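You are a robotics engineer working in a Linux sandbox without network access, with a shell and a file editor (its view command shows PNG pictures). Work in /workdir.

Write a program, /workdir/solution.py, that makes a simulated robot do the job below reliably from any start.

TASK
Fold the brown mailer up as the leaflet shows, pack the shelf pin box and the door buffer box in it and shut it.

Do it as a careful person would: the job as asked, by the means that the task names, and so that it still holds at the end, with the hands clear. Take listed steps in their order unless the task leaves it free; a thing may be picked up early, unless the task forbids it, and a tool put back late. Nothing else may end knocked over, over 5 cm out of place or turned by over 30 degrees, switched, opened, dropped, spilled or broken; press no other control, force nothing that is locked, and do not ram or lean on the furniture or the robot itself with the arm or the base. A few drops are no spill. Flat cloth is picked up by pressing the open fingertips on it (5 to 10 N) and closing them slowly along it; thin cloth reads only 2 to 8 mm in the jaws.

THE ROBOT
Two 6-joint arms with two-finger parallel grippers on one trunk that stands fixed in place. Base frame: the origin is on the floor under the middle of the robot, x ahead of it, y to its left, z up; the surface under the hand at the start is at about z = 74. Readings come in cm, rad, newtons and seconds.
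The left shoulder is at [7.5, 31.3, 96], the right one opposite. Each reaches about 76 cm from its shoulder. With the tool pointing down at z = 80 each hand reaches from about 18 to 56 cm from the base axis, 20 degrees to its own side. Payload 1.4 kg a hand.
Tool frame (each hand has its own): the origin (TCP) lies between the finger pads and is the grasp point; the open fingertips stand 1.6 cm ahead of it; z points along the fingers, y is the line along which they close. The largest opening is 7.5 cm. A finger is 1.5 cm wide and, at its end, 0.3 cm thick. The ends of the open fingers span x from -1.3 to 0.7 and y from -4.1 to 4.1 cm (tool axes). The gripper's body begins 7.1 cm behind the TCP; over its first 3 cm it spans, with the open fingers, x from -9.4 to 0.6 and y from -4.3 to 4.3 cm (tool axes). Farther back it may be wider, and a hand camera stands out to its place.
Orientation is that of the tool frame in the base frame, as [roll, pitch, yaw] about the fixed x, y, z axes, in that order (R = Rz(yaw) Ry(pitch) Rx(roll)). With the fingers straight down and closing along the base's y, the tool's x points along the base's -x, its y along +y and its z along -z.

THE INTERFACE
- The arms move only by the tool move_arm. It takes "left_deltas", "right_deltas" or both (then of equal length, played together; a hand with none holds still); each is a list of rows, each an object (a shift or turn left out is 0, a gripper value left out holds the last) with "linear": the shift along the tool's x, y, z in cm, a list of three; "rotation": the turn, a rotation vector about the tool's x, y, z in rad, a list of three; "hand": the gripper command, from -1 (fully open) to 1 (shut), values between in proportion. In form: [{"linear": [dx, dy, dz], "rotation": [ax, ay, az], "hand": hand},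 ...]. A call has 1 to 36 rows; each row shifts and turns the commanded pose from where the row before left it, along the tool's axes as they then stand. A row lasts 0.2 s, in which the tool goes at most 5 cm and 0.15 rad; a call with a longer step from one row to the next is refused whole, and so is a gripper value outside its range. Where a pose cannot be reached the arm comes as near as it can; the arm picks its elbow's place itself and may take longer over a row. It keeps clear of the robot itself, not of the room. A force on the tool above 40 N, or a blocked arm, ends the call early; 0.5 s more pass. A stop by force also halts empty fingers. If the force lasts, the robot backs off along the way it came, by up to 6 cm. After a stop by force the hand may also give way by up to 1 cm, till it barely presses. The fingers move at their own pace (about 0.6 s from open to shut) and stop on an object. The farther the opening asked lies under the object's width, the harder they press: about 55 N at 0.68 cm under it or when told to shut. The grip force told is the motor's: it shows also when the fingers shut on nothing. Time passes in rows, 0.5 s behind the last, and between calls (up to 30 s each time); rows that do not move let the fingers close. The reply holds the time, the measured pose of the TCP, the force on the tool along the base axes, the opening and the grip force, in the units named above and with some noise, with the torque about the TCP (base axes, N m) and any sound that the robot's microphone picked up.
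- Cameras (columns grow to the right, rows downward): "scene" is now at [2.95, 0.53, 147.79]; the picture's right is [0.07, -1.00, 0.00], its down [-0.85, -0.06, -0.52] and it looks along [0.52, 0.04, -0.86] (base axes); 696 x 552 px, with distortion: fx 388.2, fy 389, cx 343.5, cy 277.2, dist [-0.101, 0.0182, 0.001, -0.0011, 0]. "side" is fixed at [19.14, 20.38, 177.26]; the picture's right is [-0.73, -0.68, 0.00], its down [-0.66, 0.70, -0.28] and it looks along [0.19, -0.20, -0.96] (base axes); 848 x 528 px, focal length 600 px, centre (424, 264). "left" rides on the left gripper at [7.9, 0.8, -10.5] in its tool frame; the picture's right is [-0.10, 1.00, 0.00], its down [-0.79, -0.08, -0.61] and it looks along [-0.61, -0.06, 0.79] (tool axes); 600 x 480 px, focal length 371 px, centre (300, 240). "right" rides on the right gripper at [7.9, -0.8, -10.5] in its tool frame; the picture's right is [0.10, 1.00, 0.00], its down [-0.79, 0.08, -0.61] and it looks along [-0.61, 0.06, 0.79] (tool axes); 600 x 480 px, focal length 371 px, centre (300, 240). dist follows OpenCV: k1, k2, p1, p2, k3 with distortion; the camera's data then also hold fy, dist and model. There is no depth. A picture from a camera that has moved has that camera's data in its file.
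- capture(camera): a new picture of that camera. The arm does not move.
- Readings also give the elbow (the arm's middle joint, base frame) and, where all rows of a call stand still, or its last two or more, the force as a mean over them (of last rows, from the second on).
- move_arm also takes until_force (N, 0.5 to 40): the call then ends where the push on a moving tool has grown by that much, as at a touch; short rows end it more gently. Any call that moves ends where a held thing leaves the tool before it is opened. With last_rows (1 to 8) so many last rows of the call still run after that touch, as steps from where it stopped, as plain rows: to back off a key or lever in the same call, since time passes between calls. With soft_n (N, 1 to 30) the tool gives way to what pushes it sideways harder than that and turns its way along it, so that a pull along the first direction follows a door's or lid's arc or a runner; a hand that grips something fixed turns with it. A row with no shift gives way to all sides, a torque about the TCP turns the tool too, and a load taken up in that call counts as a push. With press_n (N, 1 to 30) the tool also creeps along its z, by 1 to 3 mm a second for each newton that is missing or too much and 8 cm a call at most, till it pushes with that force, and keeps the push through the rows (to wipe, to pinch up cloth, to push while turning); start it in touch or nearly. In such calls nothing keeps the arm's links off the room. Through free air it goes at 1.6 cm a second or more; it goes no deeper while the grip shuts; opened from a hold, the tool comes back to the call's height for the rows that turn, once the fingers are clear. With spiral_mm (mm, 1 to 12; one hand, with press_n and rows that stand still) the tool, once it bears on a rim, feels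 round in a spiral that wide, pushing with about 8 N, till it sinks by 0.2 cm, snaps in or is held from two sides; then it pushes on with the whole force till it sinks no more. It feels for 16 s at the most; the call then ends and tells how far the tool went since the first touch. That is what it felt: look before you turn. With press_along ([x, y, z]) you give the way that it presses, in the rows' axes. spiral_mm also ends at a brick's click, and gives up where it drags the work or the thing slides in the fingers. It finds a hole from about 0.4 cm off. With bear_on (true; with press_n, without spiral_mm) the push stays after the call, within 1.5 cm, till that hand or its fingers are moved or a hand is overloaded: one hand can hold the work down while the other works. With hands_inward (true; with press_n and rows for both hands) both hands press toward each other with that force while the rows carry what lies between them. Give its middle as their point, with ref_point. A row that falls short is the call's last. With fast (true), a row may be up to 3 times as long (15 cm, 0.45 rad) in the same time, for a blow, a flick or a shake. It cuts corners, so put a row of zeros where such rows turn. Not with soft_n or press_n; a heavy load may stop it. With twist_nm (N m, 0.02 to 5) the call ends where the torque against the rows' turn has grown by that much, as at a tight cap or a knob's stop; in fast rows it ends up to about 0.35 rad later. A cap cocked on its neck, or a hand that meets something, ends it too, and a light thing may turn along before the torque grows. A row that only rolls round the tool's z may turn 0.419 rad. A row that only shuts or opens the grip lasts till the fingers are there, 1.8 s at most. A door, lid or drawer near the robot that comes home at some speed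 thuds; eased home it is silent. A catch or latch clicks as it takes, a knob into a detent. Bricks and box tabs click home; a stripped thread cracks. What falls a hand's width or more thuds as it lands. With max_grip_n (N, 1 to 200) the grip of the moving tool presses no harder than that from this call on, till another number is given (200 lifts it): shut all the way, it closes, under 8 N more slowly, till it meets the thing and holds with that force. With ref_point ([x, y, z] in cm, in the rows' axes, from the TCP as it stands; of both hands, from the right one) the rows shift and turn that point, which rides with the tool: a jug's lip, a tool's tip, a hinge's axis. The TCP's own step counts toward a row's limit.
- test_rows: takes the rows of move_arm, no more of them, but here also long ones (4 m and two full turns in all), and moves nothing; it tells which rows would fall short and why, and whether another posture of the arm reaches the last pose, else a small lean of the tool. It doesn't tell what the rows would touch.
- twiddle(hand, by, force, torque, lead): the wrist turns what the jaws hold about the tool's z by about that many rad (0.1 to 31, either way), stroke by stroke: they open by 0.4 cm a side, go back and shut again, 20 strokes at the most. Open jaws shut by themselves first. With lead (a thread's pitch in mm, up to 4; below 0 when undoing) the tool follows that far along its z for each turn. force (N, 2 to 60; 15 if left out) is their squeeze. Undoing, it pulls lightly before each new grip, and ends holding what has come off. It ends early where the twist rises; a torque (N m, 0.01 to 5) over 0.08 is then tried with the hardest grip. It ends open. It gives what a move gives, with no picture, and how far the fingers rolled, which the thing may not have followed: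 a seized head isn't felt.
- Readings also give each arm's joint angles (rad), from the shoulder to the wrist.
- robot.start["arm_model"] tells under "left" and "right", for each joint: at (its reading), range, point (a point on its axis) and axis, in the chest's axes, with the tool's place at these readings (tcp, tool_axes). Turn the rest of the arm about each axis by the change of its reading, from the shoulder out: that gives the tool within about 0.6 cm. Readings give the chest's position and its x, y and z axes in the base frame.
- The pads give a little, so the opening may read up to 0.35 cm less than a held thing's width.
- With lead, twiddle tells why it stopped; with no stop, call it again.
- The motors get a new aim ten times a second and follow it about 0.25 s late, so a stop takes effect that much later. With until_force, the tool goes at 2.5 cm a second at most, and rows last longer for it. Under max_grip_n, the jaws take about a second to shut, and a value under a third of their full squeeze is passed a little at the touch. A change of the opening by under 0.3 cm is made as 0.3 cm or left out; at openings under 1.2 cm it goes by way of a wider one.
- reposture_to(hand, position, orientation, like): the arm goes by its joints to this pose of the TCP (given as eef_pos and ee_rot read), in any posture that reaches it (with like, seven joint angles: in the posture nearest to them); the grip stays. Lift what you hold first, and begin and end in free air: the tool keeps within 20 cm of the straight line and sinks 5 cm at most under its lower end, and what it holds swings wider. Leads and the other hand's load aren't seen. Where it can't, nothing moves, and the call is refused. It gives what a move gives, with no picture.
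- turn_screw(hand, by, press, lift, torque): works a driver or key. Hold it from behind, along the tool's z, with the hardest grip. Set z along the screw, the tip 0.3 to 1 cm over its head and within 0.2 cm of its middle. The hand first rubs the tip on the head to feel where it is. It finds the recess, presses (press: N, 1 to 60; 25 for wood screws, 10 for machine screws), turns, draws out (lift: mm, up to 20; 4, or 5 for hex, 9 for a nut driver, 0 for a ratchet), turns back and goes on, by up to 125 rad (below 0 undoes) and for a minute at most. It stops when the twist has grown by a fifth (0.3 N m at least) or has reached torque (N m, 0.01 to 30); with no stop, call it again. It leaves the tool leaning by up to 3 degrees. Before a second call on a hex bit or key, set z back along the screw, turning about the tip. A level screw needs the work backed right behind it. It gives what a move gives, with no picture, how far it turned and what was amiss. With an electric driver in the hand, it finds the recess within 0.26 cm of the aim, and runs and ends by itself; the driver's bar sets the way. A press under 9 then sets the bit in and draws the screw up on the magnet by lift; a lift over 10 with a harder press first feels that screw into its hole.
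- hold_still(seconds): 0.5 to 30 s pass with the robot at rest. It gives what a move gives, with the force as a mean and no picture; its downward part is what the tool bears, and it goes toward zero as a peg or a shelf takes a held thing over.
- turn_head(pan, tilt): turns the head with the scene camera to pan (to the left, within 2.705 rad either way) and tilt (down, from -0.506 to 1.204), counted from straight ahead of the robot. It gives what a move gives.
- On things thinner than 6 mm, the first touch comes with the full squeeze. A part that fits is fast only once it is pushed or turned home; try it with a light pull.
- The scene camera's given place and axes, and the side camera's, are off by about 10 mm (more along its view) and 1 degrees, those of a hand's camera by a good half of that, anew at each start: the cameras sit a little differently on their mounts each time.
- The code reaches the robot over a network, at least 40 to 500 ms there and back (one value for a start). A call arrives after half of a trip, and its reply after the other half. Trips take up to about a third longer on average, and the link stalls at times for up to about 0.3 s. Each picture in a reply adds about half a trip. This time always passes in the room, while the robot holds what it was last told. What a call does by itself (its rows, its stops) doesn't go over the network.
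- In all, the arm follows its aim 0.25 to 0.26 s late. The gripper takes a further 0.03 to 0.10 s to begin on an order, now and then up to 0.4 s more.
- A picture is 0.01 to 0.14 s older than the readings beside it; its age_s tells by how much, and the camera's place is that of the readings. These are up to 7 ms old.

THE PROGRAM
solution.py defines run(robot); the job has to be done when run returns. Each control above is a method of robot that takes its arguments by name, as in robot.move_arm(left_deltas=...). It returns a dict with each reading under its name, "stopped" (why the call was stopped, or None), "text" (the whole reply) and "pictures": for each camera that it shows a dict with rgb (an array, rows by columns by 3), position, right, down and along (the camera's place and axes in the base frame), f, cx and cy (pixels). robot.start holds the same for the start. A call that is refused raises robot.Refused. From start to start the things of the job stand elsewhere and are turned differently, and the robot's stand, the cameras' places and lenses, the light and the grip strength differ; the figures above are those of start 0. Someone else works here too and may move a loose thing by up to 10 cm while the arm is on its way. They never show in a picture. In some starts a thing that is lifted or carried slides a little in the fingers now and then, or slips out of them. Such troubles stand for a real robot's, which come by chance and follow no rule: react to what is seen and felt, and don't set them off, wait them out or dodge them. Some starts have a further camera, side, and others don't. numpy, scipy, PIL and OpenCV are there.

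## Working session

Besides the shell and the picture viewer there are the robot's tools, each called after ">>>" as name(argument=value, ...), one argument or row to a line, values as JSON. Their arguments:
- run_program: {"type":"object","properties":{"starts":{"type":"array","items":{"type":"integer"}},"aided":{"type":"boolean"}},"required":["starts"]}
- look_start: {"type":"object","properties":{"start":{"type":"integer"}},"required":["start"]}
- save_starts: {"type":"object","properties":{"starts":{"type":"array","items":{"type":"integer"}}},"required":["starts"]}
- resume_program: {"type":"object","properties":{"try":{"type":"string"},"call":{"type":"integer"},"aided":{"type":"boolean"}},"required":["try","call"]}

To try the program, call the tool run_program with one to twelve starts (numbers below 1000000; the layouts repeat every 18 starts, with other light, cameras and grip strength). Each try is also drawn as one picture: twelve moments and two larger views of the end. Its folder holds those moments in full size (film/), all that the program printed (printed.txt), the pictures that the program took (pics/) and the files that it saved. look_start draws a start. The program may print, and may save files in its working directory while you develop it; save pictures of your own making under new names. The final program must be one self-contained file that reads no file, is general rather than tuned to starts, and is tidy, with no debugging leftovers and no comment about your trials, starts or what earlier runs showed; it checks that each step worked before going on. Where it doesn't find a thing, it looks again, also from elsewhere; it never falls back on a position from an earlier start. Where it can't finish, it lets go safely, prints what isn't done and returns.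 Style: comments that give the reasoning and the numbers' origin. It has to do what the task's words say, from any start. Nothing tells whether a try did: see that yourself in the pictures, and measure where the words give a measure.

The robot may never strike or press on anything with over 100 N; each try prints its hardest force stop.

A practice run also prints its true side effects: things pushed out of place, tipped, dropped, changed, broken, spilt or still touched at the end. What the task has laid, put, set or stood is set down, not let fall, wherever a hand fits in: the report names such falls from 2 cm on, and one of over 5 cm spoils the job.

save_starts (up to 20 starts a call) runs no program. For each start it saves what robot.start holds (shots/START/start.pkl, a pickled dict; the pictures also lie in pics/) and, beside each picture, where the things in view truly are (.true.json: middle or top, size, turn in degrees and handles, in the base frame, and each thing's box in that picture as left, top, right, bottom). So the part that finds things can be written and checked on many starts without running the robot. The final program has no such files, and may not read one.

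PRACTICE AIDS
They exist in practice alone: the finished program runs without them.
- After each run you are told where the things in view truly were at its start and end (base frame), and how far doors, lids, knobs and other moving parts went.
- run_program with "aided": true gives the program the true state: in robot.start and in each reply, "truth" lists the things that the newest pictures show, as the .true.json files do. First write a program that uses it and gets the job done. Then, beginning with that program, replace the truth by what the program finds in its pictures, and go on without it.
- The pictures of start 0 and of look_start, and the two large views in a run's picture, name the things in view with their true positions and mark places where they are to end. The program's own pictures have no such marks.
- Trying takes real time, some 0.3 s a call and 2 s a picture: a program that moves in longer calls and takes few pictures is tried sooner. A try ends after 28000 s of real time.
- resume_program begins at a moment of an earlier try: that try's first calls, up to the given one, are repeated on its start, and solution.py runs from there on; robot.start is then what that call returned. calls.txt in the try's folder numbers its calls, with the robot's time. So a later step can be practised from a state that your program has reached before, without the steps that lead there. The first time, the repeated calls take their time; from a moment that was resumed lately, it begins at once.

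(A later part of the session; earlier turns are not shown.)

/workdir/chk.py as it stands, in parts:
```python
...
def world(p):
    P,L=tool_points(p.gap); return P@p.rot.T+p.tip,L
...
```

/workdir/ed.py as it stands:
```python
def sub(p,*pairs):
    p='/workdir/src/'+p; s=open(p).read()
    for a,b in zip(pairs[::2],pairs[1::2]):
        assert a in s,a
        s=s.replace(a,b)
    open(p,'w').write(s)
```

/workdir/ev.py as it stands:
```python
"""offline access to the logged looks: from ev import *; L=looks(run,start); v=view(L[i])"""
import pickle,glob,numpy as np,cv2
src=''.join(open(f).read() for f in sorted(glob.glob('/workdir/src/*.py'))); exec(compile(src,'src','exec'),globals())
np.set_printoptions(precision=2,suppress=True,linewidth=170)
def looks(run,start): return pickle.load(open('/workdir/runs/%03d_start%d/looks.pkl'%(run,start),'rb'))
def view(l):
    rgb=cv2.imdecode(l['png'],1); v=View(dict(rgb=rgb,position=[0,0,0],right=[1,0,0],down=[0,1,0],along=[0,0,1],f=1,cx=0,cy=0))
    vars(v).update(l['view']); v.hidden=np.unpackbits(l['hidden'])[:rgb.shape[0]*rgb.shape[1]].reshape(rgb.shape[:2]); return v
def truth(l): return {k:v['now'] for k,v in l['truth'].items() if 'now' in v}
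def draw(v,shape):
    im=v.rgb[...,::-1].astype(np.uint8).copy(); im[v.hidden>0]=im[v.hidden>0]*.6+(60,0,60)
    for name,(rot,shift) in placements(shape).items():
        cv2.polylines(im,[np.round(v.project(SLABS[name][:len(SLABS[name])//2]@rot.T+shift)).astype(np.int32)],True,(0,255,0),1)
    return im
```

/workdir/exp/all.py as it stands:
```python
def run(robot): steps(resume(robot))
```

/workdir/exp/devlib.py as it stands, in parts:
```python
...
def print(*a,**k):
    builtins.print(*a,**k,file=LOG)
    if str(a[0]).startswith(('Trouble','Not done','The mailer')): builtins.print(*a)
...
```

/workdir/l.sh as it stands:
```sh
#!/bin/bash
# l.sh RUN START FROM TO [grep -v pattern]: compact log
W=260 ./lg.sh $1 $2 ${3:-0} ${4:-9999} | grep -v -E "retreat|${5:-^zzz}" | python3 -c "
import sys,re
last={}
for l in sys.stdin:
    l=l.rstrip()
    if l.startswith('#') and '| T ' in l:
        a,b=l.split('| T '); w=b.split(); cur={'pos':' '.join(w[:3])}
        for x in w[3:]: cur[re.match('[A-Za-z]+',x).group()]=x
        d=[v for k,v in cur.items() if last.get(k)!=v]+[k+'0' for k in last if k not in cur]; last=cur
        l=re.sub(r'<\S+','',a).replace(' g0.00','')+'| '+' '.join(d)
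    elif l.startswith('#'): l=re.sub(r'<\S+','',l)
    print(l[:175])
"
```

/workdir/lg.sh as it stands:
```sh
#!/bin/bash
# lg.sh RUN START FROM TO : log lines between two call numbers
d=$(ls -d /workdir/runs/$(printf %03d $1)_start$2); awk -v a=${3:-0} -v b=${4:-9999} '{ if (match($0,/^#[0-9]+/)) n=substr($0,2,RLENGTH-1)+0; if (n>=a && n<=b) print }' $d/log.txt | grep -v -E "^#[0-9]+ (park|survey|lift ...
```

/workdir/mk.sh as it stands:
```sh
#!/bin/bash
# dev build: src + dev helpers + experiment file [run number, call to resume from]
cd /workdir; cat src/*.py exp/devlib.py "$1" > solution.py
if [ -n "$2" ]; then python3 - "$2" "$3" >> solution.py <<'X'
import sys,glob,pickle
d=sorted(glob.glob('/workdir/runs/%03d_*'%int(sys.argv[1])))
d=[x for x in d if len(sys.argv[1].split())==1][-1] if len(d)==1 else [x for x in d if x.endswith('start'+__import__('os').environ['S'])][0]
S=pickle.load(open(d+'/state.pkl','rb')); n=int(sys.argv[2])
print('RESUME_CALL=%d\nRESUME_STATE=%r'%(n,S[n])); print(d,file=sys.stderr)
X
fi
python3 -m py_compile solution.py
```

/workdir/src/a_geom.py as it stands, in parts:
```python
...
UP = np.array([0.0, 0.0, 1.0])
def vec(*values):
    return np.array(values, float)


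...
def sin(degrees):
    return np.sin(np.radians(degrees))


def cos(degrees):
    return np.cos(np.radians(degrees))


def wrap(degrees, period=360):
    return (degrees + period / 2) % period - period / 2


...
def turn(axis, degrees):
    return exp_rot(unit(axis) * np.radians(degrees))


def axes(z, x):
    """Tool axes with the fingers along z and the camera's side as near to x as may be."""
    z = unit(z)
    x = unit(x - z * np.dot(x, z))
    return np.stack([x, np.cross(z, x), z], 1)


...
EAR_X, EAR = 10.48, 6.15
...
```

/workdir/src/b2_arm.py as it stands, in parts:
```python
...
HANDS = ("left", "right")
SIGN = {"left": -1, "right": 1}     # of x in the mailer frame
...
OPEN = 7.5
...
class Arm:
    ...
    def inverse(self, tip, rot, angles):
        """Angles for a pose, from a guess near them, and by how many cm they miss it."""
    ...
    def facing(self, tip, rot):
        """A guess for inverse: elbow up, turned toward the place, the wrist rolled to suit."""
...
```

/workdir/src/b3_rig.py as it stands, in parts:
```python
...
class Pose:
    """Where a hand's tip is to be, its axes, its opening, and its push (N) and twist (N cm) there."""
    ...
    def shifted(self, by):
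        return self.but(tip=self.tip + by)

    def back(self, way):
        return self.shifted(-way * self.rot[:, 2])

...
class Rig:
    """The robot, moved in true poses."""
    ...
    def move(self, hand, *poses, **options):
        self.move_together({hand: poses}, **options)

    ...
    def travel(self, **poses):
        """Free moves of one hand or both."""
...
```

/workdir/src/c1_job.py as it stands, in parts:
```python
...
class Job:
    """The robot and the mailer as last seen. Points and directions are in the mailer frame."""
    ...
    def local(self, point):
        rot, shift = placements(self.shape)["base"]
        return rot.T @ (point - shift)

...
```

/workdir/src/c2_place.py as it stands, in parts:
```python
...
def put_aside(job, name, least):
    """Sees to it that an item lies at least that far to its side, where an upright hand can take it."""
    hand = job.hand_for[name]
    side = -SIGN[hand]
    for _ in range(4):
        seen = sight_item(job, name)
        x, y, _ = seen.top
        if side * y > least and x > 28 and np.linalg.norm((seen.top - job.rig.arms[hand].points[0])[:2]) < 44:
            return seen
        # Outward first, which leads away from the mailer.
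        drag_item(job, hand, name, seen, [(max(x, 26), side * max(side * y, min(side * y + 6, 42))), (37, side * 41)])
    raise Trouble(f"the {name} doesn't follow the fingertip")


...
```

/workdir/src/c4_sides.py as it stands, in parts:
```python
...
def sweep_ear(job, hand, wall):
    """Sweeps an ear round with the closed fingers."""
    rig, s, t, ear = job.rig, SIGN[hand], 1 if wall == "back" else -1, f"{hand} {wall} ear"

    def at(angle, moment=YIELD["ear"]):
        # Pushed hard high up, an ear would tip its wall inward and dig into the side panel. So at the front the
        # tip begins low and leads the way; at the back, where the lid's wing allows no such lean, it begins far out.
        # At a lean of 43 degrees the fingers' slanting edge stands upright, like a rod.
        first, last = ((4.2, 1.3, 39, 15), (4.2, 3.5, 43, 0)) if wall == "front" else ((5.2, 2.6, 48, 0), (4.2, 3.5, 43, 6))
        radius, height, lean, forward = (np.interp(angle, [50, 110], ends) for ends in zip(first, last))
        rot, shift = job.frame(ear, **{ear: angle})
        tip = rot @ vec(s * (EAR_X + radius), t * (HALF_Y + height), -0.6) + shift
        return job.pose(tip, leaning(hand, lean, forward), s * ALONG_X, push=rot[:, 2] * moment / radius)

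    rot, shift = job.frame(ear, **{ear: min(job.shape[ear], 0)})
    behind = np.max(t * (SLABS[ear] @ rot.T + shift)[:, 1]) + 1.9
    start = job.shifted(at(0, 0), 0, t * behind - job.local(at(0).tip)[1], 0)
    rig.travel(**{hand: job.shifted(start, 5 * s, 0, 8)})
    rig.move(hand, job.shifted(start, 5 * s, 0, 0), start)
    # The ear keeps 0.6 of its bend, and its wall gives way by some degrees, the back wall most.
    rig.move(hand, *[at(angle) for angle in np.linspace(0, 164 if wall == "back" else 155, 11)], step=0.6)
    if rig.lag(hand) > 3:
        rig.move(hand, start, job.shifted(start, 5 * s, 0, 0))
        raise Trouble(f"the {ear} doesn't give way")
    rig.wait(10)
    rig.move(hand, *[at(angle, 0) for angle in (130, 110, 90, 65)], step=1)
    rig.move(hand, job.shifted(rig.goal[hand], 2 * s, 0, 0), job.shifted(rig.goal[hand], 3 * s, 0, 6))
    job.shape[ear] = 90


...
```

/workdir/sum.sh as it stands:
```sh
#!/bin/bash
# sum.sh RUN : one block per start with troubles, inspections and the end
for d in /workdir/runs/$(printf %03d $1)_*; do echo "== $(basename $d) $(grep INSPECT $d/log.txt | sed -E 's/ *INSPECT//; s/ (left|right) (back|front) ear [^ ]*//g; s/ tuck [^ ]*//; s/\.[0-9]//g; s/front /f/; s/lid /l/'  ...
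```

>>> resume_program(
  try="074_start181",
  call=128,
  aided=true,
)

```text
start 181: the program ran to its end; ended at 362 s after 14 calls; force stops 0; side effects: spares is still touched; picture: runs/077_start181/film.png
truly, at the start (base frame, cm): brown mailer middle [28.6, 3.6, 74.1], turned -65.0 degrees; shelf pin box middle [39.4, 36.8, 74.9], turned -160.0 degrees; brown mailer inside top [28.9, 3.8, 74.3], turned -65.0 degrees; door buffer box middle [43.1, -24.3, 74.9], turned 171.0 degrees; brown mailer left back ear middle [31.5, 19.9, 74.1], turned to 0.0 degrees (shut 90.0, open 0.0); brown mailer left outer wall middle [22.6, 16.3, 74.1], turned to 0.0 degrees (shut 90.0, open 0.0); brown mailer left wall top middle [21.1, 19.4, 74.1], turned to 0.0 degrees (shut 90.0, open 0.0); brown mailer left inner wall middle [19.6, 22.5, 74.1], turned to 0.0 degrees (shut 90.0, open 0.0); brown mailer back wall middle [37.4, 7.8, 74.1], turned to -0.0 degrees (shut 90.0, open 0.0); brown mailer left lid wing middle [41.1, 22.9, 74.1], turned to 0.0 degrees (shut 90.0, open 0.0); brown mailer lid middle [46.1, 11.9, 74.1], turned to -0.0 degrees (shut 90.0, open 0.0); brown mailer front wall middle [19.7, -0.6, 74.1], turned to 0.0 degrees (shut 90.0, open 0.0); brown mailer right inner wall middle [37.5, -15.3, 74.1], turned to 0.0 degrees (shut 90.0, open 0.0); brown mailer right front ear middle [25.6, -12.7, 74.1], turned to -0.0 degrees (shut 90.0, open 0.0); brown mailer right back ear middle [43.1, -4.4, 74.1], turned to 0.0 degrees (shut 90.0, open 0.0); brown mailer tuck flap middle [54.5, 15.9, 74.1], turned to -0.0 degrees (shut 90.0, open 0.0)
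truly, at the end (base frame, cm): brown mailer middle [41.0, 1.3, 74.1], turned -92.0 degrees; shelf pin box middle [35.0, 40.3, 74.9], turned -158.0 degrees; brown mailer inside top [41.4, 1.3, 74.3], turned -92.0 degrees; door buffer box middle [37.3, -39.9, 74.9], turned 165.0 degrees; brown mailer front wall middle [34.2, 1.6, 77.3], turned to 86.1 degrees (shut 90.0, open 0.0); brown mailer right back ear middle [46.2, -9.4, 78.3], turned to 90.1 degrees (shut 90.0, open 0.0); brown mailer left outer wall middle [41.6, 15.3, 74.1], turned to 0.0 degrees (shut 90.0, open 0.0); brown mailer right wall top middle [40.3, -16.1, 74.2], turned to -0.1 degrees (shut 90.0, open 0.0); brown mailer left front ear middle [34.2, 15.1, 77.1], turned to -9.8 degrees (shut 90.0, open 0.0); brown mailer back wall middle [49.3, 1.0, 76.9], turned to 59.6 degrees (shut 90.0, open 0.0); brown mailer right outer wall middle [40.4, -12.7, 74.2], turned to 0.0 degrees (shut 90.0, open 0.0); brown mailer right inner wall middle [40.1, -19.6, 74.1], turned to 0.1 degrees (shut 90.0, open 0.0); brown mailer right front ear middle [33.1, -11.8, 77.1], turned to -9.8 degrees (shut 90.0, open 0.0); brown mailer right lid wing middle [56.4, -11.3, 82.4], turned to 19.4 degrees (shut 90.0, open 0.0); brown mailer left wall top middle [41.8, 18.8, 74.2], turned to 0.0 degrees (shut 90.0, open 0.0); brown mailer left back ear middle [49.8, 14.4, 76.7], turned to -0.8 degrees (shut 90.0, open 0.0)
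truly, parts that move: brown mailer left back ear turns from 90 (shut) to 0 (open) degrees: 0 at the start, -0.8 to 0 on the way, -0.8 at the end; brown mailer left outer wall turns from 90 (shut) to 0 (open) degrees: 0 at the start, 0 to 0 on the way, 0 at the end; brown mailer left wall top turns from 90 (shut) to 0 (open) degrees: 0 at the start, 0 to 0 on the way, 0 at the end; brown mailer left inner wall turns from 90 (shut) to 0 (open) degrees: 0 at the start, 0 to 0.1 on the way, 0.1 at the end; brown mailer back wall turns from 90 (shut) to 0 (open) degrees: -0 at the start, -0 to 85.3 on the way, 59.6 at the end; brown mailer left lid wing turns from 90 (shut) to 0 (open) degrees: 0 at the start, 0 to 0 on the way, 0 at the end; brown mailer lid turns from 90 (shut) to 0 (open) degrees: -0 at the start, -41 to -0 on the way, -41 at the end; brown mailer front wall turns from 90 (shut) to 0 (open) degrees: 0 at the start, 0 to 86.1 on the way, 86.1 at the end
```

```bash
cd /workdir && ./l.sh 77 181
```

```text
#129 slow r 39.7,-0.7,18.8 e-0.5,-0.6,0.0 F-2,-5,-1 | 41.0 1.3 -92 f86 b72 l-41 E-10,-1,-10,-1 W0,19
#130 slow r 23.5,9.7,11.6 e-0.4,-0.4,-0.0 F-0,-1,1 | 
#131 slow r 20.4,10.5,10.3 e-0.3,-0.4,-0.1 F0,-6,0 | 
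#132 slow r 15.4,10.6,2.6 e-0.3,-0.4,0.1 F0,3,1 | 
#133 slow r 15.3,6.9,2.4 e-0.4,-0.7,-0.2 F0,5,-2 | b81 E-10,-1,-10,13
#134 slow r 14.6,4.4,3.1 e-0.4,-0.5,-0.3 F1,5,-2 | b85 E-10,-1,-10,38
#135 slow r 12.2,2.7,4.0 e-0.6,-0.6,-0.2 F1,4,-1 | b81 E-10,-1,-10,76
#136 slow r 9.6,2.9,4.4 e-0.6,-0.4,-0.1 F0,1,-1 | b70 E-10,-1,-10,106
#137 slow r 7.3,4.5,4.8 e-0.6,0.2,0.4 F1,-2,2 | b64 E-10,-1,-10,131
#138 slow r 6.3,6.2,4.3 e-0.4,0.4,0.2 F4,-5,2 | b60 E-10,-1,-10,151
#139 wait 10 | 
#140 slow r 10.2,3.1,4.3 e-0.3,-0.3,-0.2 F-1,0,-0 | E-10,-1,-10,100
#141 slow r 12.9,3.2,4.0 e-0.3,-0.2,-0.1 F-1,-1,1 | E-10,-1,-10,90
#142 slow r 16.0,2.8,9.5 e-0.2,-0.6,-0.5 F-1,0,-3 | 
```

```bash
cd /workdir && python3 - <<'X'
from ed import sub
sub('c4_sides.py','''    rig.travel(**{hand: job.shifted(start, 5 * s, 0, 8)})
    rig.move(hand, job.shifted(start, 5 * s, 0, 0), start)
''','''    beside = job.shifted(start, s * (EAR_X + EAR + 3) - job.local(start.tip)[0], 0, 0)
    rig.travel(**{hand: job.shifted(beside, 0, -3 * t, 8)})
    rig.move(hand, beside, start)
''','start, job.shifted(start, 5 * s, 0, 0))','start, beside)','(5.2, 2.6, 48, 0)','(5.2, 2.6, 47, 2)')
X
python3 reach.py 4 5 | cut -c1-200; ./mk.sh exp/all.py; python3 dry.py all | grep -v "dry ok" | grep -E "pack|hover|Trouble|ear" | cut -c1-150
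```

```text
[(0, -90), (2.5, -90), (-2.5, -90), (0, -98), (0, -82), (2.5, -98), (-2.5, -82), (-2.5, -98), (2.5, -82)]
4 fold in the right ears       ....... ....... ....... 0-..... ....... 0-..... ....... 0-..... ....... ['rdeck sweep_ear:1314']
5 fold in the left ears        ....... ....... ....... ......- 0-..... ......X 0-..... ....... 0-..... ['l sweep_ear:1314', 'ldeck sweep_ear:1314']
0 sweep_ear:1316<fold_ears:1332 hands 6.6 
```

```bash
cd /workdir && sed -i 's/if side \* y > least and x > 28 and/if side * y > least and x > 31.5 and/' src/c2_place.py && ./mk.sh exp/all.py && cat > t_reach2.py <<'X'
from ev import *
import pickle,chk,itertools
ST=chk.ST
class F: start=ST
rig=Rig(F()); job=Job(rig)
def marg(h,p):
    a=rig.arms[h]; q,m=a.inverse(p.tip,p.rot,a.facing(p.tip,p.rot)); mm=np.degrees(np.minimum(q-a.limits[0],a.limits[1]-q)); return round(mm.min()-m*3),int(mm.argmin()+1)
lean=12
for hand in HANDS:
  for x,y in itertools.product((31.5,37,45,50),(22,31,41,52)):
    top=vec(x,-SIGN[hand]*y,75.9)
    if np.linalg.norm((top-rig.arms[hand].points[0])[:2])>44: continue
    w=(99,);d=99
    for yaw in range(0,180,10):
        a,b,_=rig.arms[hand].points[0]-top; home=np.degrees(np.arctan2(b,a)); camera=turn(UP,home+wrap(yaw-home,180))[:,0]
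        p=Pose(top-1.35*UP,axes(-cos(lean)*UP-sin(lean)*camera,camera),OPEN)
        for q in (p,p.back(10)):
            w=min(w,marg(hand,q)); P,L=chk.world(q); d=min(d,np.linalg.norm(np.maximum(np.c_[P[:,0]-16.5,np.abs(P[:,1])-42,P[:,2]-89.5],0),axis=1).min())
    print(hand[0],x,y,w,'%.1f'%d,end=' | ')
  print()
X
python3 t_reach2.py
```

```text
l 31.5 22 (27, 6) 2.9 | l 31.5 31 (27, 6) 2.9 | l 31.5 41 (28, 6) 2.9 | l 31.5 52 (26, 6) 5.6 | l 37 22 (30, 6) 7.7 | l 37 31 (27, 6) 7.7 | l 37 41 (26, 6) 7.7 | l 37 52 (30, 6) 9.8 | l 45 22 (27, 6) 15.3 | l 45 31 (27, 6) 15.3 | l 45 41 (30, 4) 15.3 | 
r 31.5 22 (27, 6) 2.9 | r 31.5 31 (27, 6) 2.9 | r 31.5 41 (28, 6) 2.9 | r 31.5 52 (26, 6) 5.6 | r 37 22 (30, 6) 7.7 | r 37 31 (27, 6) 7.7 | r 37 41 (26, 6) 7.7 | r 37 52 (30, 6) 9.8 | r 45 22 (27, 6) 15.3 | r 45 31 (27, 6) 15.3 | r 45 41 (30, 4) 15.3 | 
```

>>> run_program(
  starts=[189,190,191,192,193,194,195,196,197],
  aided=true,
)

```text
start 189: the program ran to its end; ended at 22 s after 23 calls; force stops 0; side effects: none; picture: runs/078_start189/film.png
truly, at the start (base frame, cm): brown mailer middle [26.9, 11.8, 74.1], turned -107.0 degrees; shelf pin box middle [42.6, 38.3, 74.9], turned 132.0 degrees; brown mailer inside top [27.3, 11.7, 74.3], turned -107.0 degrees; door buffer box middle [53.5, -11.9, 74.9], turned -132.0 degrees; brown mailer left outer wall middle [31.0, 25.2, 74.1], turned to 0.0 degrees (shut 90.0, open 0.0); brown mailer left wall top middle [32.0, 28.6, 74.1], turned to 0.0 degrees (shut 90.0, open 0.0); brown mailer left inner wall middle [32.9, 31.8, 74.1], turned to 0.0 degrees (shut 90.0, open 0.0); brown mailer left front ear middle [21.5, 27.5, 74.1], turned to -0.0 degrees (shut 90.0, open 0.0); brown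 mailer left back ear middle [40.1, 21.9, 74.1], turned to 0.0 degrees (shut 90.0, open 0.0); brown mailer front wall middle [17.6, 14.6, 74.1], turned to 0.0 degrees (shut 90.0, open 0.0); brown mailer back wall middle [36.3, 9.0, 74.1], turned to -0.0 degrees (shut 90.0, open 0.0); brown mailer left lid wing middle [49.2, 17.7, 74.1], turned to 0.0 degrees (shut 90.0, open 0.0); brown mailer lid middle [45.5, 6.2, 74.1], turned to -0.0 degrees (shut 90.0, open 0.0); brown mailer right inner wall middle [20.9, -8.2, 74.1], turned to 0.0 degrees (shut 90.0, open 0.0); brown mailer right outer wall middle [22.9, -1.6, 74.1], turned to 0.0 degrees (shut 90.0, open 0.0); brown mailer right back ear middle [32.3, -3.9, 74.1], turned to 0.0 degrees (shut 90.0, open 0.0)
truly, at the end (base frame, cm): brown mailer middle [26.9, 11.8, 74.1], turned -107.0 degrees; shelf pin box middle [42.6, 38.3, 74.9], turned 132.0 degrees; brown mailer inside top [27.3, 11.7, 74.3], turned -107.0 degrees; door buffer box middle [53.5, -11.9, 74.9], turned -132.0 degrees; brown mailer left inner wall middle [32.9, 31.8, 74.1], turned to 0.0 degrees (shut 90.0, open 0.0); brown mailer left front ear middle [21.5, 27.5, 74.1], turned to -0.0 degrees (shut 90.0, open 0.0); brown mailer left wall top middle [32.0, 28.6, 74.1], turned to 0.0 degrees (shut 90.0, open 0.0); brown mailer left outer wall middle [31.0, 25.2, 74.1], turned to 0.0 degrees (shut 90.0, open 0.0); brown mailer left back ear middle [40.1, 21.9, 74.1], turned to 0.0 degrees (shut 90.0, open 0.0); brown mailer front wall middle [17.6, 14.6, 74.1], turned to 0.0 degrees (shut 90.0, open 0.0)
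truly, parts that move: brown mailer left outer wall turns from 90 (shut) to 0 (open) degrees: 0 at the start, 0 to 0 on the way, 0 at the end; brown mailer left wall top turns from 90 (shut) to 0 (open) degrees: 0 at the start, 0 to 0 on the way, 0 at the end; brown mailer left inner wall turns from 90 (shut) to 0 (open) degrees: 0 at the start, 0 to 0 on the way, 0 at the end; brown mailer left front ear turns from 90 (shut) to 0 (open) degrees: -0 at the start, -0 to -0 on the way, -0 at the end; brown mailer left back ear turns from 90 (shut) to 0 (open) degrees: 0 at the start, 0 to 0 on the way, 0 at the end; brown mailer front wall turns from 90 (shut) to 0 (open) degrees: 0 at the start, 0 to 0 on the way, 0 at the end; brown mailer back wall turns from 90 (shut) to 0 (open) degrees: -0 at the start, -0 to -0 on the way, -0 at the end; brown mailer left lid wing turns from 90 (shut) to 0 (open) degrees: 0 at the start, 0 to 0 on the way, 0 at the end
Trouble while trying to find the blank: the flat blank is not in sight
Trouble while trying to find the blank: the flat blank is not in sight
Trouble while trying to find the blank: the flat blank is not in sight

start 190: the program ran to its end; ended at 29 s after 23 calls; force stops 0; side effects: none; picture: runs/078_start190/film.png
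truly, at the start (base frame, cm): brown mailer middle [42.7, 14.4, 74.1], turned -114.0 degrees; shelf pin box middle [60.9, 42.1, 74.9], turned 161.0 degrees; brown mailer inside top [43.1, 14.3, 74.3], turned -114.0 degrees; door buffer box middle [36.4, -20.1, 74.9], turned 111.0 degrees; brown mailer right inner wall middle [34.2, -4.7, 74.1], turned to 0.0 degrees (shut 90.0, open 0.0); brown mailer right wall top middle [35.6, -1.5, 74.1], turned to 0.0 degrees (shut 90.0, open 0.0); brown mailer right front ear middle [28.4, 6.1, 74.1], turned to -0.0 degrees (shut 90.0, open 0.0); brown mailer right outer wall middle [37.0, 1.6, 74.1], turned to 0.0 degrees (shut 90.0, open 0.0); brown mailer right back ear middle [46.1, -1.8, 74.1], turned to 0.0 degrees (shut 90.0, open 0.0); brown mailer front wall middle [33.8, 18.4, 74.1], turned to 0.0 degrees (shut 90.0, open 0.0); brown mailer back wall middle [51.7, 10.4, 74.1], turned to -0.0 degrees (shut 90.0, open 0.0); brown mailer right lid wing middle [55.7, -4.6, 74.1], turned to 0.0 degrees (shut 90.0, open 0.0); brown mailer left front ear middle [39.4, 30.7, 74.1], turned to -0.0 degrees (shut 90.0, open 0.0); brown mailer lid middle [60.5, 6.5, 74.1], turned to -0.0 degrees (shut 90.0, open 0.0); brown mailer left inner wall middle [51.2, 33.5, 74.1], turned to 0.0 degrees (shut 90.0, open 0.0); brown mailer left outer wall middle [48.4, 27.2, 74.1], turned to 0.0 degrees (shut 90.0, open 0.0)
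truly, at the end (base frame, cm): brown mailer middle [42.7, 14.4, 74.1], turned -114.0 degrees; shelf pin box middle [60.9, 42.1, 74.9], turned 161.0 degrees; brown mailer inside top [43.1, 14.3, 74.3], turned -114.0 degrees; door buffer box middle [36.4, -20.1, 74.9], turned 111.0 degrees; brown mailer left front ear middle [39.4, 30.7, 74.1], turned to -0.0 degrees (shut 90.0, open 0.0); brown mailer front wall middle [33.8, 18.4, 74.1], turned to 0.0 degrees (shut 90.0, open 0.0); brown mailer left inner wall middle [51.2, 33.5, 74.1], turned to 0.0 degrees (shut 90.0, open 0.0); brown mailer left wall top middle [49.8, 30.4, 74.1], turned to 0.0 degrees (shut 90.0, open 0.0); brown mailer left outer wall middle [48.4, 27.2, 74.1], turned to 0.0 degrees (shut 90.0, open 0.0)
truly, parts that move: brown mailer right inner wall turns from 90 (shut) to 0 (open) degrees: 0 at the start, 0 to 0 on the way, 0 at the end; brown mailer right wall top turns from 90 (shut) to 0 (open) degrees: 0 at the start, 0 to 0 on the way, 0 at the end; brown mailer right front ear turns from 90 (shut) to 0 (open) degrees: -0 at the start, -0 to -0 on the way, -0 at the end; brown mailer right outer wall turns from 90 (shut) to 0 (open) degrees: 0 at the start, 0 to 0 on the way, 0 at the end; brown mailer right back ear turns from 90 (shut) to 0 (open) degrees: 0 at the start, 0 to 0 on the way, 0 at the end; brown mailer front wall turns from 90 (shut) to 0 (open) degrees: 0 at the start, 0 to 0 on the way, 0 at the end; brown mailer back wall turns from 90 (shut) to 0 (open) degrees: -0 at the start, -0 to -0 on the way, -0 at the end; brown mailer right lid wing turns from 90 (shut) to 0 (open) degrees: 0 at the start, 0 to 0 on the way, 0 at the end
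Trouble while trying to find the blank: the flat blank is not in sight
Trouble while trying to find the blank: the flat blank is not in sight
Trouble while trying to find the blank: the flat blank is not in sight

start 191: the program ran to its end; ended at 1043 s after 396 calls; force stops 0; side effects: none; picture: runs/078_start191/film.png
truly, at the start (base frame, cm): brown mailer middle [33.2, -1.3, 74.1], turned -87.0 degrees; shelf pin box middle [29.4, 31.2, 74.9], turned 13.0 degrees; brown mailer inside top [33.6, -1.2, 74.3], turned -87.0 degrees; door buffer box middle [28.2, -37.7, 74.9], turned 40.0 degrees; brown mailer left front ear middle [22.8, 11.6, 74.1], turned to -0.0 degrees (shut 90.0, open 0.0); brown mailer right outer wall middle [34.1, -15.2, 74.1], turned to 0.0 degrees (shut 90.0, open 0.0); brown mailer right front ear middle [24.4, -15.3, 74.1], turned to -0.0 degrees (shut 90.0, open 0.0); brown mailer right wall top middle [34.3, -18.7, 74.1], turned to 0.0 degrees (shut 90.0, open 0.0); brown mailer left outer wall middle [32.4, 12.7, 74.1], turned to 0.0 degrees (shut 90.0, open 0.0); brown mailer right inner wall middle [34.5, -22.1, 74.1], turned to 0.0 degrees (shut 90.0, open 0.0); brown mailer left wall top middle [32.2, 16.2, 74.1], turned to 0.0 degrees (shut 90.0, open 0.0); brown mailer front wall middle [23.5, -1.8, 74.1], turned to 0.0 degrees (shut 90.0, open 0.0); brown mailer left inner wall middle [32.0, 19.6, 74.1], turned to 0.0 degrees (shut 90.0, open 0.0); brown mailer right back ear middle [43.7, -14.1, 74.1], turned to 0.0 degrees (shut 90.0, open 0.0); brown mailer left back ear middle [42.1, 12.8, 74.1], turned to 0.0 degrees (shut 90.0, open 0.0); brown mailer back wall middle [43.0, -0.7,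 74.1], turned to -0.0 degrees (shut 90.0, open 0.0)
truly, at the end (base frame, cm): brown mailer middle [42.6, 0.5, 74.1], turned -83.0 degrees; shelf pin box middle [42.7, 4.3, 75.2], turned 7.0 degrees; door buffer box middle [43.4, -3.8, 75.2], turned 7.0 degrees; brown mailer left wall top middle [41.3, 10.9, 80.5], turned to 90.1 degrees (shut 90.0, open 0.0)
truly, parts that move: brown mailer left front ear turns from 90 (shut) to 0 (open) degrees: -0 at the start, -24.4 to 159 on the way, 89.6 at the end; brown mailer right outer wall turns from 90 (shut) to 0 (open) degrees: 0 at the start, 0 to 90.4 on the way, 89.6 at the end; brown mailer right front ear turns from 90 (shut) to 0 (open) degrees: -0 at the start, -24.4 to 152.2 on the way, 89.6 at the end; brown mailer right wall top turns from 90 (shut) to 0 (open) degrees: 0 at the start, -0.1 to 99.2 on the way, 90 at the end; brown mailer left outer wall turns from 90 (shut) to 0 (open) degrees: 0 at the start, 0 to 90.4 on the way, 89.6 at the end; brown mailer right inner wall turns from 90 (shut) to 0 (open) degrees: 0 at the start, 0 to 110.1 on the way, 89.3 at the end; brown mailer left wall top turns from 90 (shut) to 0 (open) degrees: 0 at the start, -0.1 to 99.1 on the way, 90.1 at the end; brown mailer front wall turns from 90 (shut) to 0 (open) degrees: 0 at the start, 0 to 145.1 on the way, 89.4 at the end

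start 192: the program ran to its end; ended at 1040 s after 397 calls; force stops 0; side effects: none; picture: runs/078_start192/film.png
truly, at the start (base frame, cm): brown mailer middle [35.7, -10.3, 74.1], turned -105.0 degrees; shelf pin box middle [51.7, 14.7, 74.9], turned 178.0 degrees; brown mailer inside top [36.1, -10.4, 74.3], turned -105.0 degrees; door buffer box middle [43.6, -47.1, 74.9], turned 145.0 degrees; brown mailer right outer wall middle [32.1, -23.8, 74.1], turned to 0.0 degrees (shut 90.0, open 0.0); brown mailer right wall top middle [31.2, -27.2, 74.1], turned to 0.0 degrees (shut 90.0, open 0.0); brown mailer right inner wall middle [30.3, -30.5, 74.1], turned to 0.0 degrees (shut 90.0, open 0.0); brown mailer right front ear middle [22.9, -20.8, 74.1], turned to -0.0 degrees (shut 90.0, open 0.0); brown mailer right back ear middle [41.6, -25.8, 74.1], turned to 0.0 degrees (shut 90.0, open 0.0); brown mailer front wall middle [26.2, -7.8, 74.1], turned to 0.0 degrees (shut 90.0, open 0.0); brown mailer back wall middle [45.2, -12.8, 74.1], turned to -0.0 degrees (shut 90.0, open 0.0); brown mailer right lid wing middle [51.6, -27.0, 74.1], turned to 0.0 degrees (shut 90.0, open 0.0); brown mailer lid middle [54.5, -15.3, 74.1], turned to -0.0 degrees (shut 90.0, open 0.0); brown mailer left inner wall middle [41.1, 9.9, 74.1], turned to 0.0 degrees (shut 90.0, open 0.0); brown mailer left outer wall middle [39.3, 3.2, 74.1], turned to 0.0 degrees (shut 90.0, open 0.0); brown mailer left front ear middle [29.8, 5.2, 74.1], turned to -0.0 degrees (shut 90.0, open 0.0)
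truly, at the end (base frame, cm): brown mailer middle [43.6, 0.9, 74.1], turned -87.0 degrees; shelf pin box middle [43.8, 4.8, 75.2], turned -177.0 degrees; brown mailer inside top [44.0, 0.9, 74.3], turned -87.0 degrees; door buffer box middle [44.1, -3.1, 75.2], turned -176.0 degrees
truly, parts that move: brown mailer right outer wall turns from 90 (shut) to 0 (open) degrees: 0 at the start, 0 to 90.4 on the way, 89.6 at the end; brown mailer right wall top turns from 90 (shut) to 0 (open) degrees: 0 at the start, -0.1 to 99 on the way, 90.8 at the end; brown mailer right inner wall turns from 90 (shut) to 0 (open) degrees: 0 at the start, 0 to 111.1 on the way, 88.5 at the end; brown mailer right front ear turns from 90 (shut) to 0 (open) degrees: -0 at the start, -27.9 to 151.5 on the way, 89.6 at the end; brown mailer right back ear turns from 90 (shut) to 0 (open) degrees: 0 at the start, -6.8 to 153 on the way, 89.6 at the end; brown mailer front wall turns from 90 (shut) to 0 (open) degrees: 0 at the start, 0 to 146.9 on the way, 89.4 at the end; brown mailer back wall turns from 90 (shut) to 0 (open) degrees: -0 at the start, -0 to 138.1 on the way, 91 at the end; brown mailer right lid wing turns from 90 (shut) to 0 (open) degrees: 0 at the start, 0 to 172 on the way, 99.1 at the end
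Trouble while trying to pack the door buffer box: the fingers don't hold the door buffer box across its width

start 193: the program ran to its end; ended at 1017 s after 386 calls; force stops 0; side effects: none; picture: runs/078_start193/film.png
truly, at the start (base frame, cm): brown mailer middle [24.9, 1.6, 74.1], turned -78.0 degrees; shelf pin box middle [59.4, 39.4, 74.9], turned 70.0 degrees; brown mailer inside top [25.3, 1.7, 74.3], turned -78.0 degrees; door buffer box middle [47.2, -44.2, 74.9], turned 169.0 degrees; brown mailer right inner wall middle [29.2, -18.8, 74.1], turned to 0.0 degrees (shut 90.0, open 0.0); brown mailer right wall top middle [28.5, -15.5, 74.1], turned to 0.0 degrees (shut 90.0, open 0.0); brown mailer right back ear middle [37.1, -9.6, 74.1], turned to 0.0 degrees (shut 90.0, open 0.0); brown mailer right outer wall middle [27.8, -12.1, 74.1], turned to 0.0 degrees (shut 90.0, open 0.0); brown mailer right lid wing middle [46.5, -6.2, 74.1], turned to 0.0 degrees (shut 90.0, open 0.0); brown mailer right front ear middle [18.2, -13.5, 74.1], turned to -0.0 degrees (shut 90.0, open 0.0); brown mailer back wall middle [34.5, 3.6, 74.1], turned to -0.0 degrees (shut 90.0, open 0.0); brown mailer lid middle [43.9, 5.6, 74.1], turned to -0.0 degrees (shut 90.0, open 0.0); brown mailer front wall middle [15.3, -0.4, 74.1], turned to 0.0 degrees (shut 90.0, open 0.0); brown mailer tuck flap middle [53.0, 7.5, 74.1], turned to -0.0 degrees (shut 90.0, open 0.0); brown mailer left inner wall middle [20.6, 22.1, 74.1], turned to 0.0 degrees (shut 90.0, open 0.0); brown mailer left back ear middle [31.6, 16.8, 74.1], turned to 0.0 degrees (shut 90.0, open 0.0)
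truly, at the end (base frame, cm): brown mailer middle [40.2, 1.5, 74.1], turned -88.0 degrees; shelf pin box middle [40.3, 5.5, 75.2], turned 2.0 degrees; brown mailer inside top [40.6, 1.5, 74.3], turned -88.0 degrees; door buffer box middle [40.7, -2.6, 75.2], turned -178.0 degrees; brown mailer left wall top middle [39.8, 12.0, 80.5], turned to 90.4 degrees (shut 90.0, open 0.0)
truly, parts that move: brown mailer right inner wall turns from 90 (shut) to 0 (open) degrees: 0 at the start, 0 to 106.8 on the way, 89.7 at the end; brown mailer right wall top turns from 90 (shut) to 0 (open) degrees: 0 at the start, -0.1 to 99.3 on the way, 89.6 at the end; brown mailer right back ear turns from 90 (shut) to 0 (open) degrees: 0 at the start, -9.7 to 147.7 on the way, 89.6 at the end; brown mailer right outer wall turns from 90 (shut) to 0 (open) degrees: 0 at the start, 0 to 90.4 on the way, 89.6 at the end; brown mailer right lid wing turns from 90 (shut) to 0 (open) degrees: 0 at the start, 0 to 172 on the way, 99.1 at the end; brown mailer right front ear turns from 90 (shut) to 0 (open) degrees: -0 at the start, -20.6 to 154.6 on the way, 89.6 at the end; brown mailer back wall turns from 90 (shut) to 0 (open) degrees: -0 at the start, -0 to 139.5 on the way, 90.9 at the end; brown mailer lid turns from 90 (shut) to 0 (open) degrees: -0 at the start, -76.6 to 91.2 on the way, 91.2 at the end

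start 194: the program ran to its end; ended at 1206 s after 408 calls; force stops 0; side effects: none; picture: runs/078_start194/film.png
truly, at the start (base frame, cm): brown mailer middle [44.7, -1.2, 74.1], turned -120.0 degrees; shelf pin box middle [39.1, 25.2, 74.9], turned -150.0 degrees; brown mailer inside top [45.0, -1.4, 74.3], turned -120.0 degrees; door buffer box middle [52.2, -43.8, 74.9], turned -13.0 degrees; brown mailer right wall top middle [35.8, -16.2, 74.1], turned to 0.0 degrees (shut 90.0, open 0.0); brown mailer right inner wall middle [34.1, -19.2, 74.1], turned to 0.0 degrees (shut 90.0, open 0.0); brown mailer right front ear middle [29.5, -7.9, 74.1], turned to -0.0 degrees (shut 90.0, open 0.0); brown mailer right outer wall middle [37.6, -13.2, 74.1], turned to 0.0 degrees (shut 90.0, open 0.0); brown mailer front wall middle [36.2, 3.8, 74.1], turned to 0.0 degrees (shut 90.0, open 0.0); brown mailer right back ear middle [46.2, -17.7, 74.1], turned to 0.0 degrees (shut 90.0, open 0.0); brown mailer left front ear middle [43.2, 15.4, 74.1], turned to -0.0 degrees (shut 90.0, open 0.0); brown mailer back wall middle [53.1, -6.2, 74.1], turned to -0.0 degrees (shut 90.0, open 0.0); brown mailer right lid wing middle [55.4, -21.5, 74.1], turned to 0.0 degrees (shut 90.0, open 0.0); brown mailer left outer wall middle [51.8, 10.9, 74.1], turned to 0.0 degrees (shut 90.0, open 0.0); brown mailer left wall top middle [53.5, 13.9, 74.1], turned to 0.0 degrees (shut 90.0, open 0.0); brown mailer left inner wall middle [55.3, 16.9, 74.1], turned to 0.0 degrees (shut 90.0, open 0.0)
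truly, at the end (base frame, cm): brown mailer middle [44.0, 0.3, 74.1], turned -85.0 degrees; shelf pin box middle [44.1, 4.0, 75.2], turned -175.0 degrees; brown mailer inside top [44.4, 0.4, 74.3], turned -85.0 degrees; door buffer box middle [44.7, -3.7, 75.2], turned 5.0 degrees
truly, parts that move: brown mailer right wall top turns from 90 (shut) to 0 (open) degrees: 0 at the start, -0.1 to 98.6 on the way, 91.5 at the end; brown mailer right inner wall turns from 90 (shut) to 0 (open) degrees: 0 at the start, 0 to 109 on the way, 87.9 at the end; brown mailer right front ear turns from 90 (shut) to 0 (open) degrees: -0 at the start, -27.9 to 151.9 on the way, 89.6 at the end; brown mailer right outer wall turns from 90 (shut) to 0 (open) degrees: 0 at the start, 0 to 90.4 on the way, 89.6 at the end; brown mailer front wall turns from 90 (shut) to 0 (open) degrees: 0 at the start, 0 to 146.6 on the way, 89.5 at the end; brown mailer right back ear turns from 90 (shut) to 0 (open) degrees: 0 at the start, -13 to 155.1 on the way, 89.6 at the end; brown mailer left front ear turns from 90 (shut) to 0 (open) degrees: -0 at the start, -27.9 to 160.7 on the way, 89.6 at the end; brown mailer back wall turns from 90 (shut) to 0 (open) degrees: -0 at the start, -0 to 141.1 on the way, 90.9 at the end

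start 195: the program ran to its end; ended at 1016 s after 392 calls; force stops 0; side effects: none; picture: runs/078_start195/film.png
truly, at the start (base frame, cm): brown mailer middle [25.6, -3.6, 74.1], turned -101.0 degrees; shelf pin box middle [40.7, 26.9, 74.9], turned 158.0 degrees; brown mailer inside top [26.0, -3.7, 74.3], turned -101.0 degrees; door buffer box middle [54.3, -32.7, 74.9], turned 11.0 degrees; brown mailer left outer wall middle [28.3, 10.1, 74.1], turned to 0.0 degrees (shut 90.0, open 0.0); brown mailer left wall top middle [29.0, 13.6, 74.1], turned to 0.0 degrees (shut 90.0, open 0.0); brown mailer left front ear middle [18.7, 11.5, 74.1], turned to -0.0 degrees (shut 90.0, open 0.0); brown mailer left inner wall middle [29.6, 16.9, 74.1], turned to 0.0 degrees (shut 90.0, open 0.0); brown mailer left back ear middle [37.7, 7.8, 74.1], turned to 0.0 degrees (shut 90.0, open 0.0); brown mailer front wall middle [16.0, -1.7, 74.1], turned to 0.0 degrees (shut 90.0, open 0.0); brown mailer back wall middle [35.2, -5.5, 74.1], turned to -0.0 degrees (shut 90.0, open 0.0); brown mailer left lid wing middle [47.2, 4.5, 74.1], turned to 0.0 degrees (shut 90.0, open 0.0); brown mailer lid middle [44.7, -7.3, 74.1], turned to -0.0 degrees (shut 90.0, open 0.0); brown mailer right outer wall middle [22.9, -17.3, 74.1], turned to 0.0 degrees (shut 90.0, open 0.0); brown mailer right back ear middle [32.5, -18.7, 74.1], turned to 0.0 degrees (shut 90.0, open 0.0); brown mailer right inner wall middle [21.6, -24.1, 74.1], turned to 0.0 degrees (shut 90.0, open 0.0)
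truly, at the end (base frame, cm): brown mailer middle [42.2, 1.0, 74.1], turned -83.0 degrees; shelf pin box middle [41.9, 4.9, 75.2], turned -173.0 degrees; brown mailer inside top [42.6, 1.0, 74.3], turned -83.0 degrees; door buffer box middle [42.7, -3.3, 75.2], turned 7.0 degrees
truly, parts that move: brown mailer left outer wall turns from 90 (shut) to 0 (open) degrees: 0 at the start, 0 to 90.4 on the way, 89.6 at the end; brown mailer left wall top turns from 90 (shut) to 0 (open) degrees: 0 at the start, -0.1 to 98.8 on the way, 90.3 at the end; brown mailer left front ear turns from 90 (shut) to 0 (open) degrees: -0 at the start, -26.8 to 157.5 on the way, 89.6 at the end; brown mailer left inner wall turns from 90 (shut) to 0 (open) degrees: 0 at the start, 0 to 107.1 on the way, 89 at the end; brown mailer left back ear turns from 90 (shut) to 0 (open) degrees: 0 at the start, -13 to 153.4 on the way, 89.6 at the end; brown mailer front wall turns from 90 (shut) to 0 (open) degrees: 0 at the start, 0 to 146 on the way, 89.3 at the end; brown mailer back wall turns from 90 (shut) to 0 (open) degrees: -0 at the start, -0 to 141.1 on the way, 91 at the end; brown mailer left lid wing turns from 90 (shut) to 0 (open) degrees: 0 at the start, 0 to 172 on the way, 99.1 at the end

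start 196: the program ran to its end; ended at 999 s after 384 calls; force stops 0; side effects: none; picture: runs/078_start196/film.png
truly, at the start (base frame, cm): brown mailer middle [35.1, -3.2, 74.1], turned -76.0 degrees; shelf pin box middle [34.5, 32.6, 74.9], turned -167.0 degrees; brown mailer inside top [35.5, -3.1, 74.3], turned -76.0 degrees; door buffer box middle [50.1, -38.7, 74.9], turned -131.0 degrees; brown mailer left front ear middle [22.6, 7.6, 74.1], turned to -0.0 degrees (shut 90.0, open 0.0); brown mailer left outer wall middle [31.8, 10.4, 74.1], turned to 0.0 degrees (shut 90.0, open 0.0); brown mailer left wall top middle [31.0, 13.8, 74.1], turned to 0.0 degrees (shut 90.0, open 0.0); brown mailer left inner wall middle [30.2, 17.1, 74.1], turned to 0.0 degrees (shut 90.0, open 0.0); brown mailer front wall middle [25.6, -5.5, 74.1], turned to 0.0 degrees (shut 90.0, open 0.0); brown mailer left back ear middle [41.4, 12.1, 74.1], turned to 0.0 degrees (shut 90.0, open 0.0); brown mailer back wall middle [44.7, -0.9, 74.1], turned to -0.0 degrees (shut 90.0, open 0.0); brown mailer left lid wing middle [51.3, 13.1, 74.1], turned to 0.0 degrees (shut 90.0, open 0.0); brown mailer right front ear middle [28.9, -18.6, 74.1], turned to -0.0 degrees (shut 90.0, open 0.0); brown mailer right outer wall middle [38.4, -16.8, 74.1], turned to 0.0 degrees (shut 90.0, open 0.0); brown mailer right inner wall middle [40.1, -23.6, 74.1], turned to 0.0 degrees (shut 90.0, open 0.0); brown mailer lid middle [54.0, 1.3, 74.1], turned to -0.0 degrees (shut 90.0, open 0.0)
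truly, at the end (base frame, cm): brown mailer middle [40.0, 0.2, 74.1], turned -84.0 degrees; shelf pin box middle [40.0, 4.2, 75.2], turned -175.0 degrees; brown mailer inside top [40.4, 0.3, 74.3], turned -84.0 degrees; door buffer box middle [40.8, -4.2, 75.2], turned -174.0 degrees; brown mailer left wall top middle [38.9, 10.7, 80.4], turned to 91.1 degrees (shut 90.0, open 0.0); brown mailer left front ear middle [35.2, 10.3, 77.2], turned to 89.6 degrees (shut 90.0, open 0.0)
truly, parts that move: brown mailer left front ear turns from 90 (shut) to 0 (open) degrees: -0 at the start, -25 to 159.6 on the way, 89.6 at the end; brown mailer left outer wall turns from 90 (shut) to 0 (open) degrees: 0 at the start, 0 to 90.5 on the way, 89.6 at the end; brown mailer left wall top turns from 90 (shut) to 0 (open) degrees: 0 at the start, -0.1 to 99.2 on the way, 91.1 at the end; brown mailer left inner wall turns from 90 (shut) to 0 (open) degrees: 0 at the start, 0 to 107.3 on the way, 88.2 at the end; brown mailer front wall turns from 90 (shut) to 0 (open) degrees: 0 at the start, 0 to 145.3 on the way, 89.4 at the end; brown mailer left back ear turns from 90 (shut) to 0 (open) degrees: 0 at the start, -18.7 to 157.3 on the way, 89.6 at the end; brown mailer back wall turns from 90 (shut) to 0 (open) degrees: -0 at the start, -0 to 143.2 on the way, 91 at the end; brown mailer left lid wing turns from 90 (shut) to 0 (open) degrees: 0 at the start, 0 to 172 on the way, 99.1 at the end

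start 197: the program ran to its end; ended at 1113 s after 403 calls; force stops 0; side effects: none; picture: runs/078_start197/film.png
truly, at the start (base frame, cm): brown mailer middle [31.5, -2.2, 74.1], turned -59.0 degrees; shelf pin box middle [46.4, 26.7, 74.9], turned -2.0 degrees; brown mailer inside top [31.8, -2.0, 74.3], turned -59.0 degrees; door buffer box middle [64.1, -38.9, 74.9], turned -102.0 degrees; brown mailer left inner wall middle [20.8, 15.8, 74.1], turned to 0.0 degrees (shut 90.0, open 0.0); brown mailer left lid wing middle [42.2, 18.2, 74.1], turned to 0.0 degrees (shut 90.0, open 0.0); brown mailer left back ear middle [32.9, 14.3, 74.1], turned to 0.0 degrees (shut 90.0, open 0.0); brown mailer left wall top middle [22.5, 12.9, 74.1], turned to 0.0 degrees (shut 90.0, open 0.0); brown mailer right front ear middle [30.0, -18.7, 74.1], turned to -0.0 degrees (shut 90.0, open 0.0); brown mailer left outer wall middle [24.3, 9.9, 74.1], turned to 0.0 degrees (shut 90.0, open 0.0); brown mailer right inner wall middle [42.1, -20.2, 74.1], turned to 0.0 degrees (shut 90.0, open 0.0); brown mailer right wall top middle [40.4, -17.2, 74.1], turned to 0.0 degrees (shut 90.0, open 0.0)
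truly, at the end (base frame, cm): brown mailer middle [42.3, -0.1, 74.1], turned -83.0 degrees; shelf pin box middle [42.4, 3.7, 75.2], turned 6.0 degrees; brown mailer inside top [42.7, -0.1, 74.3], turned -83.0 degrees; door buffer box middle [42.7, -4.5, 75.2], turned 7.0 degrees; brown mailer left wall top middle [41.0, 10.3, 80.5], turned to 90.0 degrees (shut 90.0, open 0.0)
truly, parts that move: brown mailer left inner wall turns from 90 (shut) to 0 (open) degrees: 0 at the start, 0 to 109 on the way, 89.3 at the end; brown mailer left lid wing turns from 90 (shut) to 0 (open) degrees: 0 at the start, 0 to 172 on the way, 99.7 at the end; brown mailer left back ear turns from 90 (shut) to 0 (open) degrees: 0 at the start, -9.1 to 156.3 on the way, 89.6 at the end; brown mailer left wall top turns from 90 (shut) to 0 (open) degrees: 0 at the start, 0 to 99.1 on the way, 90 at the end; brown mailer right front ear turns from 90 (shut) to 0 (open) degrees: -0 at the start, -21.7 to 150.4 on the way, 89.6 at the end; brown mailer left outer wall turns from 90 (shut) to 0 (open) degrees: 0 at the start, 0 to 90.4 on the way, 89.6 at the end; brown mailer right inner wall turns from 90 (shut) to 0 (open) degrees: 0 at the start, 0 to 109.1 on the way, 89.8 at the end; brown mailer right wall top turns from 90 (shut) to 0 (open) degrees: 0 at the start, -0.1 to 99.1 on the way, 89.5 at the end
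```

```bash
cd /workdir && ./sum.sh 78
```

```text
== 078_start189 
Trouble while trying to find the blank: the flat blank is not in sight
Trouble while trying to find the blank: the flat blank is not in sight
Trouble while trying to find the blank: the flat blank is not in sight
END ['find the blank', 'move the two small boxes out of the way', 'fold up the back wall', 'fold up the front wall', 'fold in the right ears', 'fold in the left ears', 'set the front wall upright', 'fold the right side over and cl
== 078_start190 
Trouble while trying to find the blank: the flat blank is not in sight
Trouble while trying to find the blank: the flat blank is not in sight
Trouble while trying to find the blank: the flat blank is not in sight
END ['find the blank', 'move the two small boxes out of the way', 'fold up the back wall', 'fold up the front wall', 'fold in the right ears', 'fold in the left ears', 'set the front wall upright', 'fold the right side over and cl
== 078_start191  f87(86) f76(76) f74(75) f87(86) l53(52) l71(70) l88(91)
END [] #396 t1043 T 42.6 0.5 -83 f89 b91 l91 t88 E90,90,90,90 L90,90,89 R90,90,89 W100,99 s[42.7, 4.3, 75.2]7 d[43.4, -3.8, 75.2]7
== 078_start192  f88(87) f77(77) f76(76) f86(85) l53(52) l72(71) l88(91)
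Trouble while trying to pack the door buffer box: the fingers don't hold the door buffer box across its width
END [] #397 t1040 T 43.6 0.9 -87 f89 b91 l91 t89 E90,90,90,90 L90,91,88 R90,91,88 W99,99 s[43.8, 4.8, 75.2]-177 d[44.1, -3.1, 75.2]-176
== 078_start193  f85(85) f74(75) f71(72) f86(86) l53(53) l71(70) l91(91)
END [] #386 t1017 T 40.2 1.5 -88 f90 b91 l91 t88 E90,90,90,90 L90,90,89 R90,90,90 W99,99 s[40.3, 5.5, 75.2]2 d[40.7, -2.6, 75.2]-178
== 078_start194  f88(87) f78(77) f77(75) f86(85) l54(53) l74(74) l89(91)
END [] #408 t1206 T 44.0 0.3 -85 f90 b91 l91 t88 E90,90,90,90 L90,91,89 R90,92,88 W100,100 s[44.1, 4.0, 75.2]-175 d[44.7, -3.7, 75.2]5
== 078_start195  f88(87) f76(77) f73(74) f86(86) l53(53) l74(73) l85(91)
   TEXT 300 the right forearm leant on something, up to 4 N
END [] #392 t1016 T 42.2 1.0 -83 f89 b91 l91 t89 E90,90,90,90 L90,90,89 R90,91,89 W99,99 s[41.9, 4.9, 75.2]-173 d[42.7, -3.3, 75.2]7
== 078_start196  f87(86) f75(75) f74(74) f87(86) l54(52) l70(69) l88(91)
END [] #384 t999 T 40.0 0.2 -84 f89 b91 l91 t88 E90,90,90,90 L90,91,88 R90,90,89 W99,99 s[40.0, 4.2, 75.2]-175 d[40.8, -4.2, 75.2]-174
== 078_start197  f86(86) f74(75) f73(74) f86(86) l53(51) l70(70) l89(90)
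END [] #403 t1112 T 42.3 -0.1 -83 f90 b91 l91 t89 E90,90,90,90 L90,90,89 R90,90,90 W100,100 s[42.4, 3.7, 75.2]6 d[42.7, -4.5, 75.2]7
```

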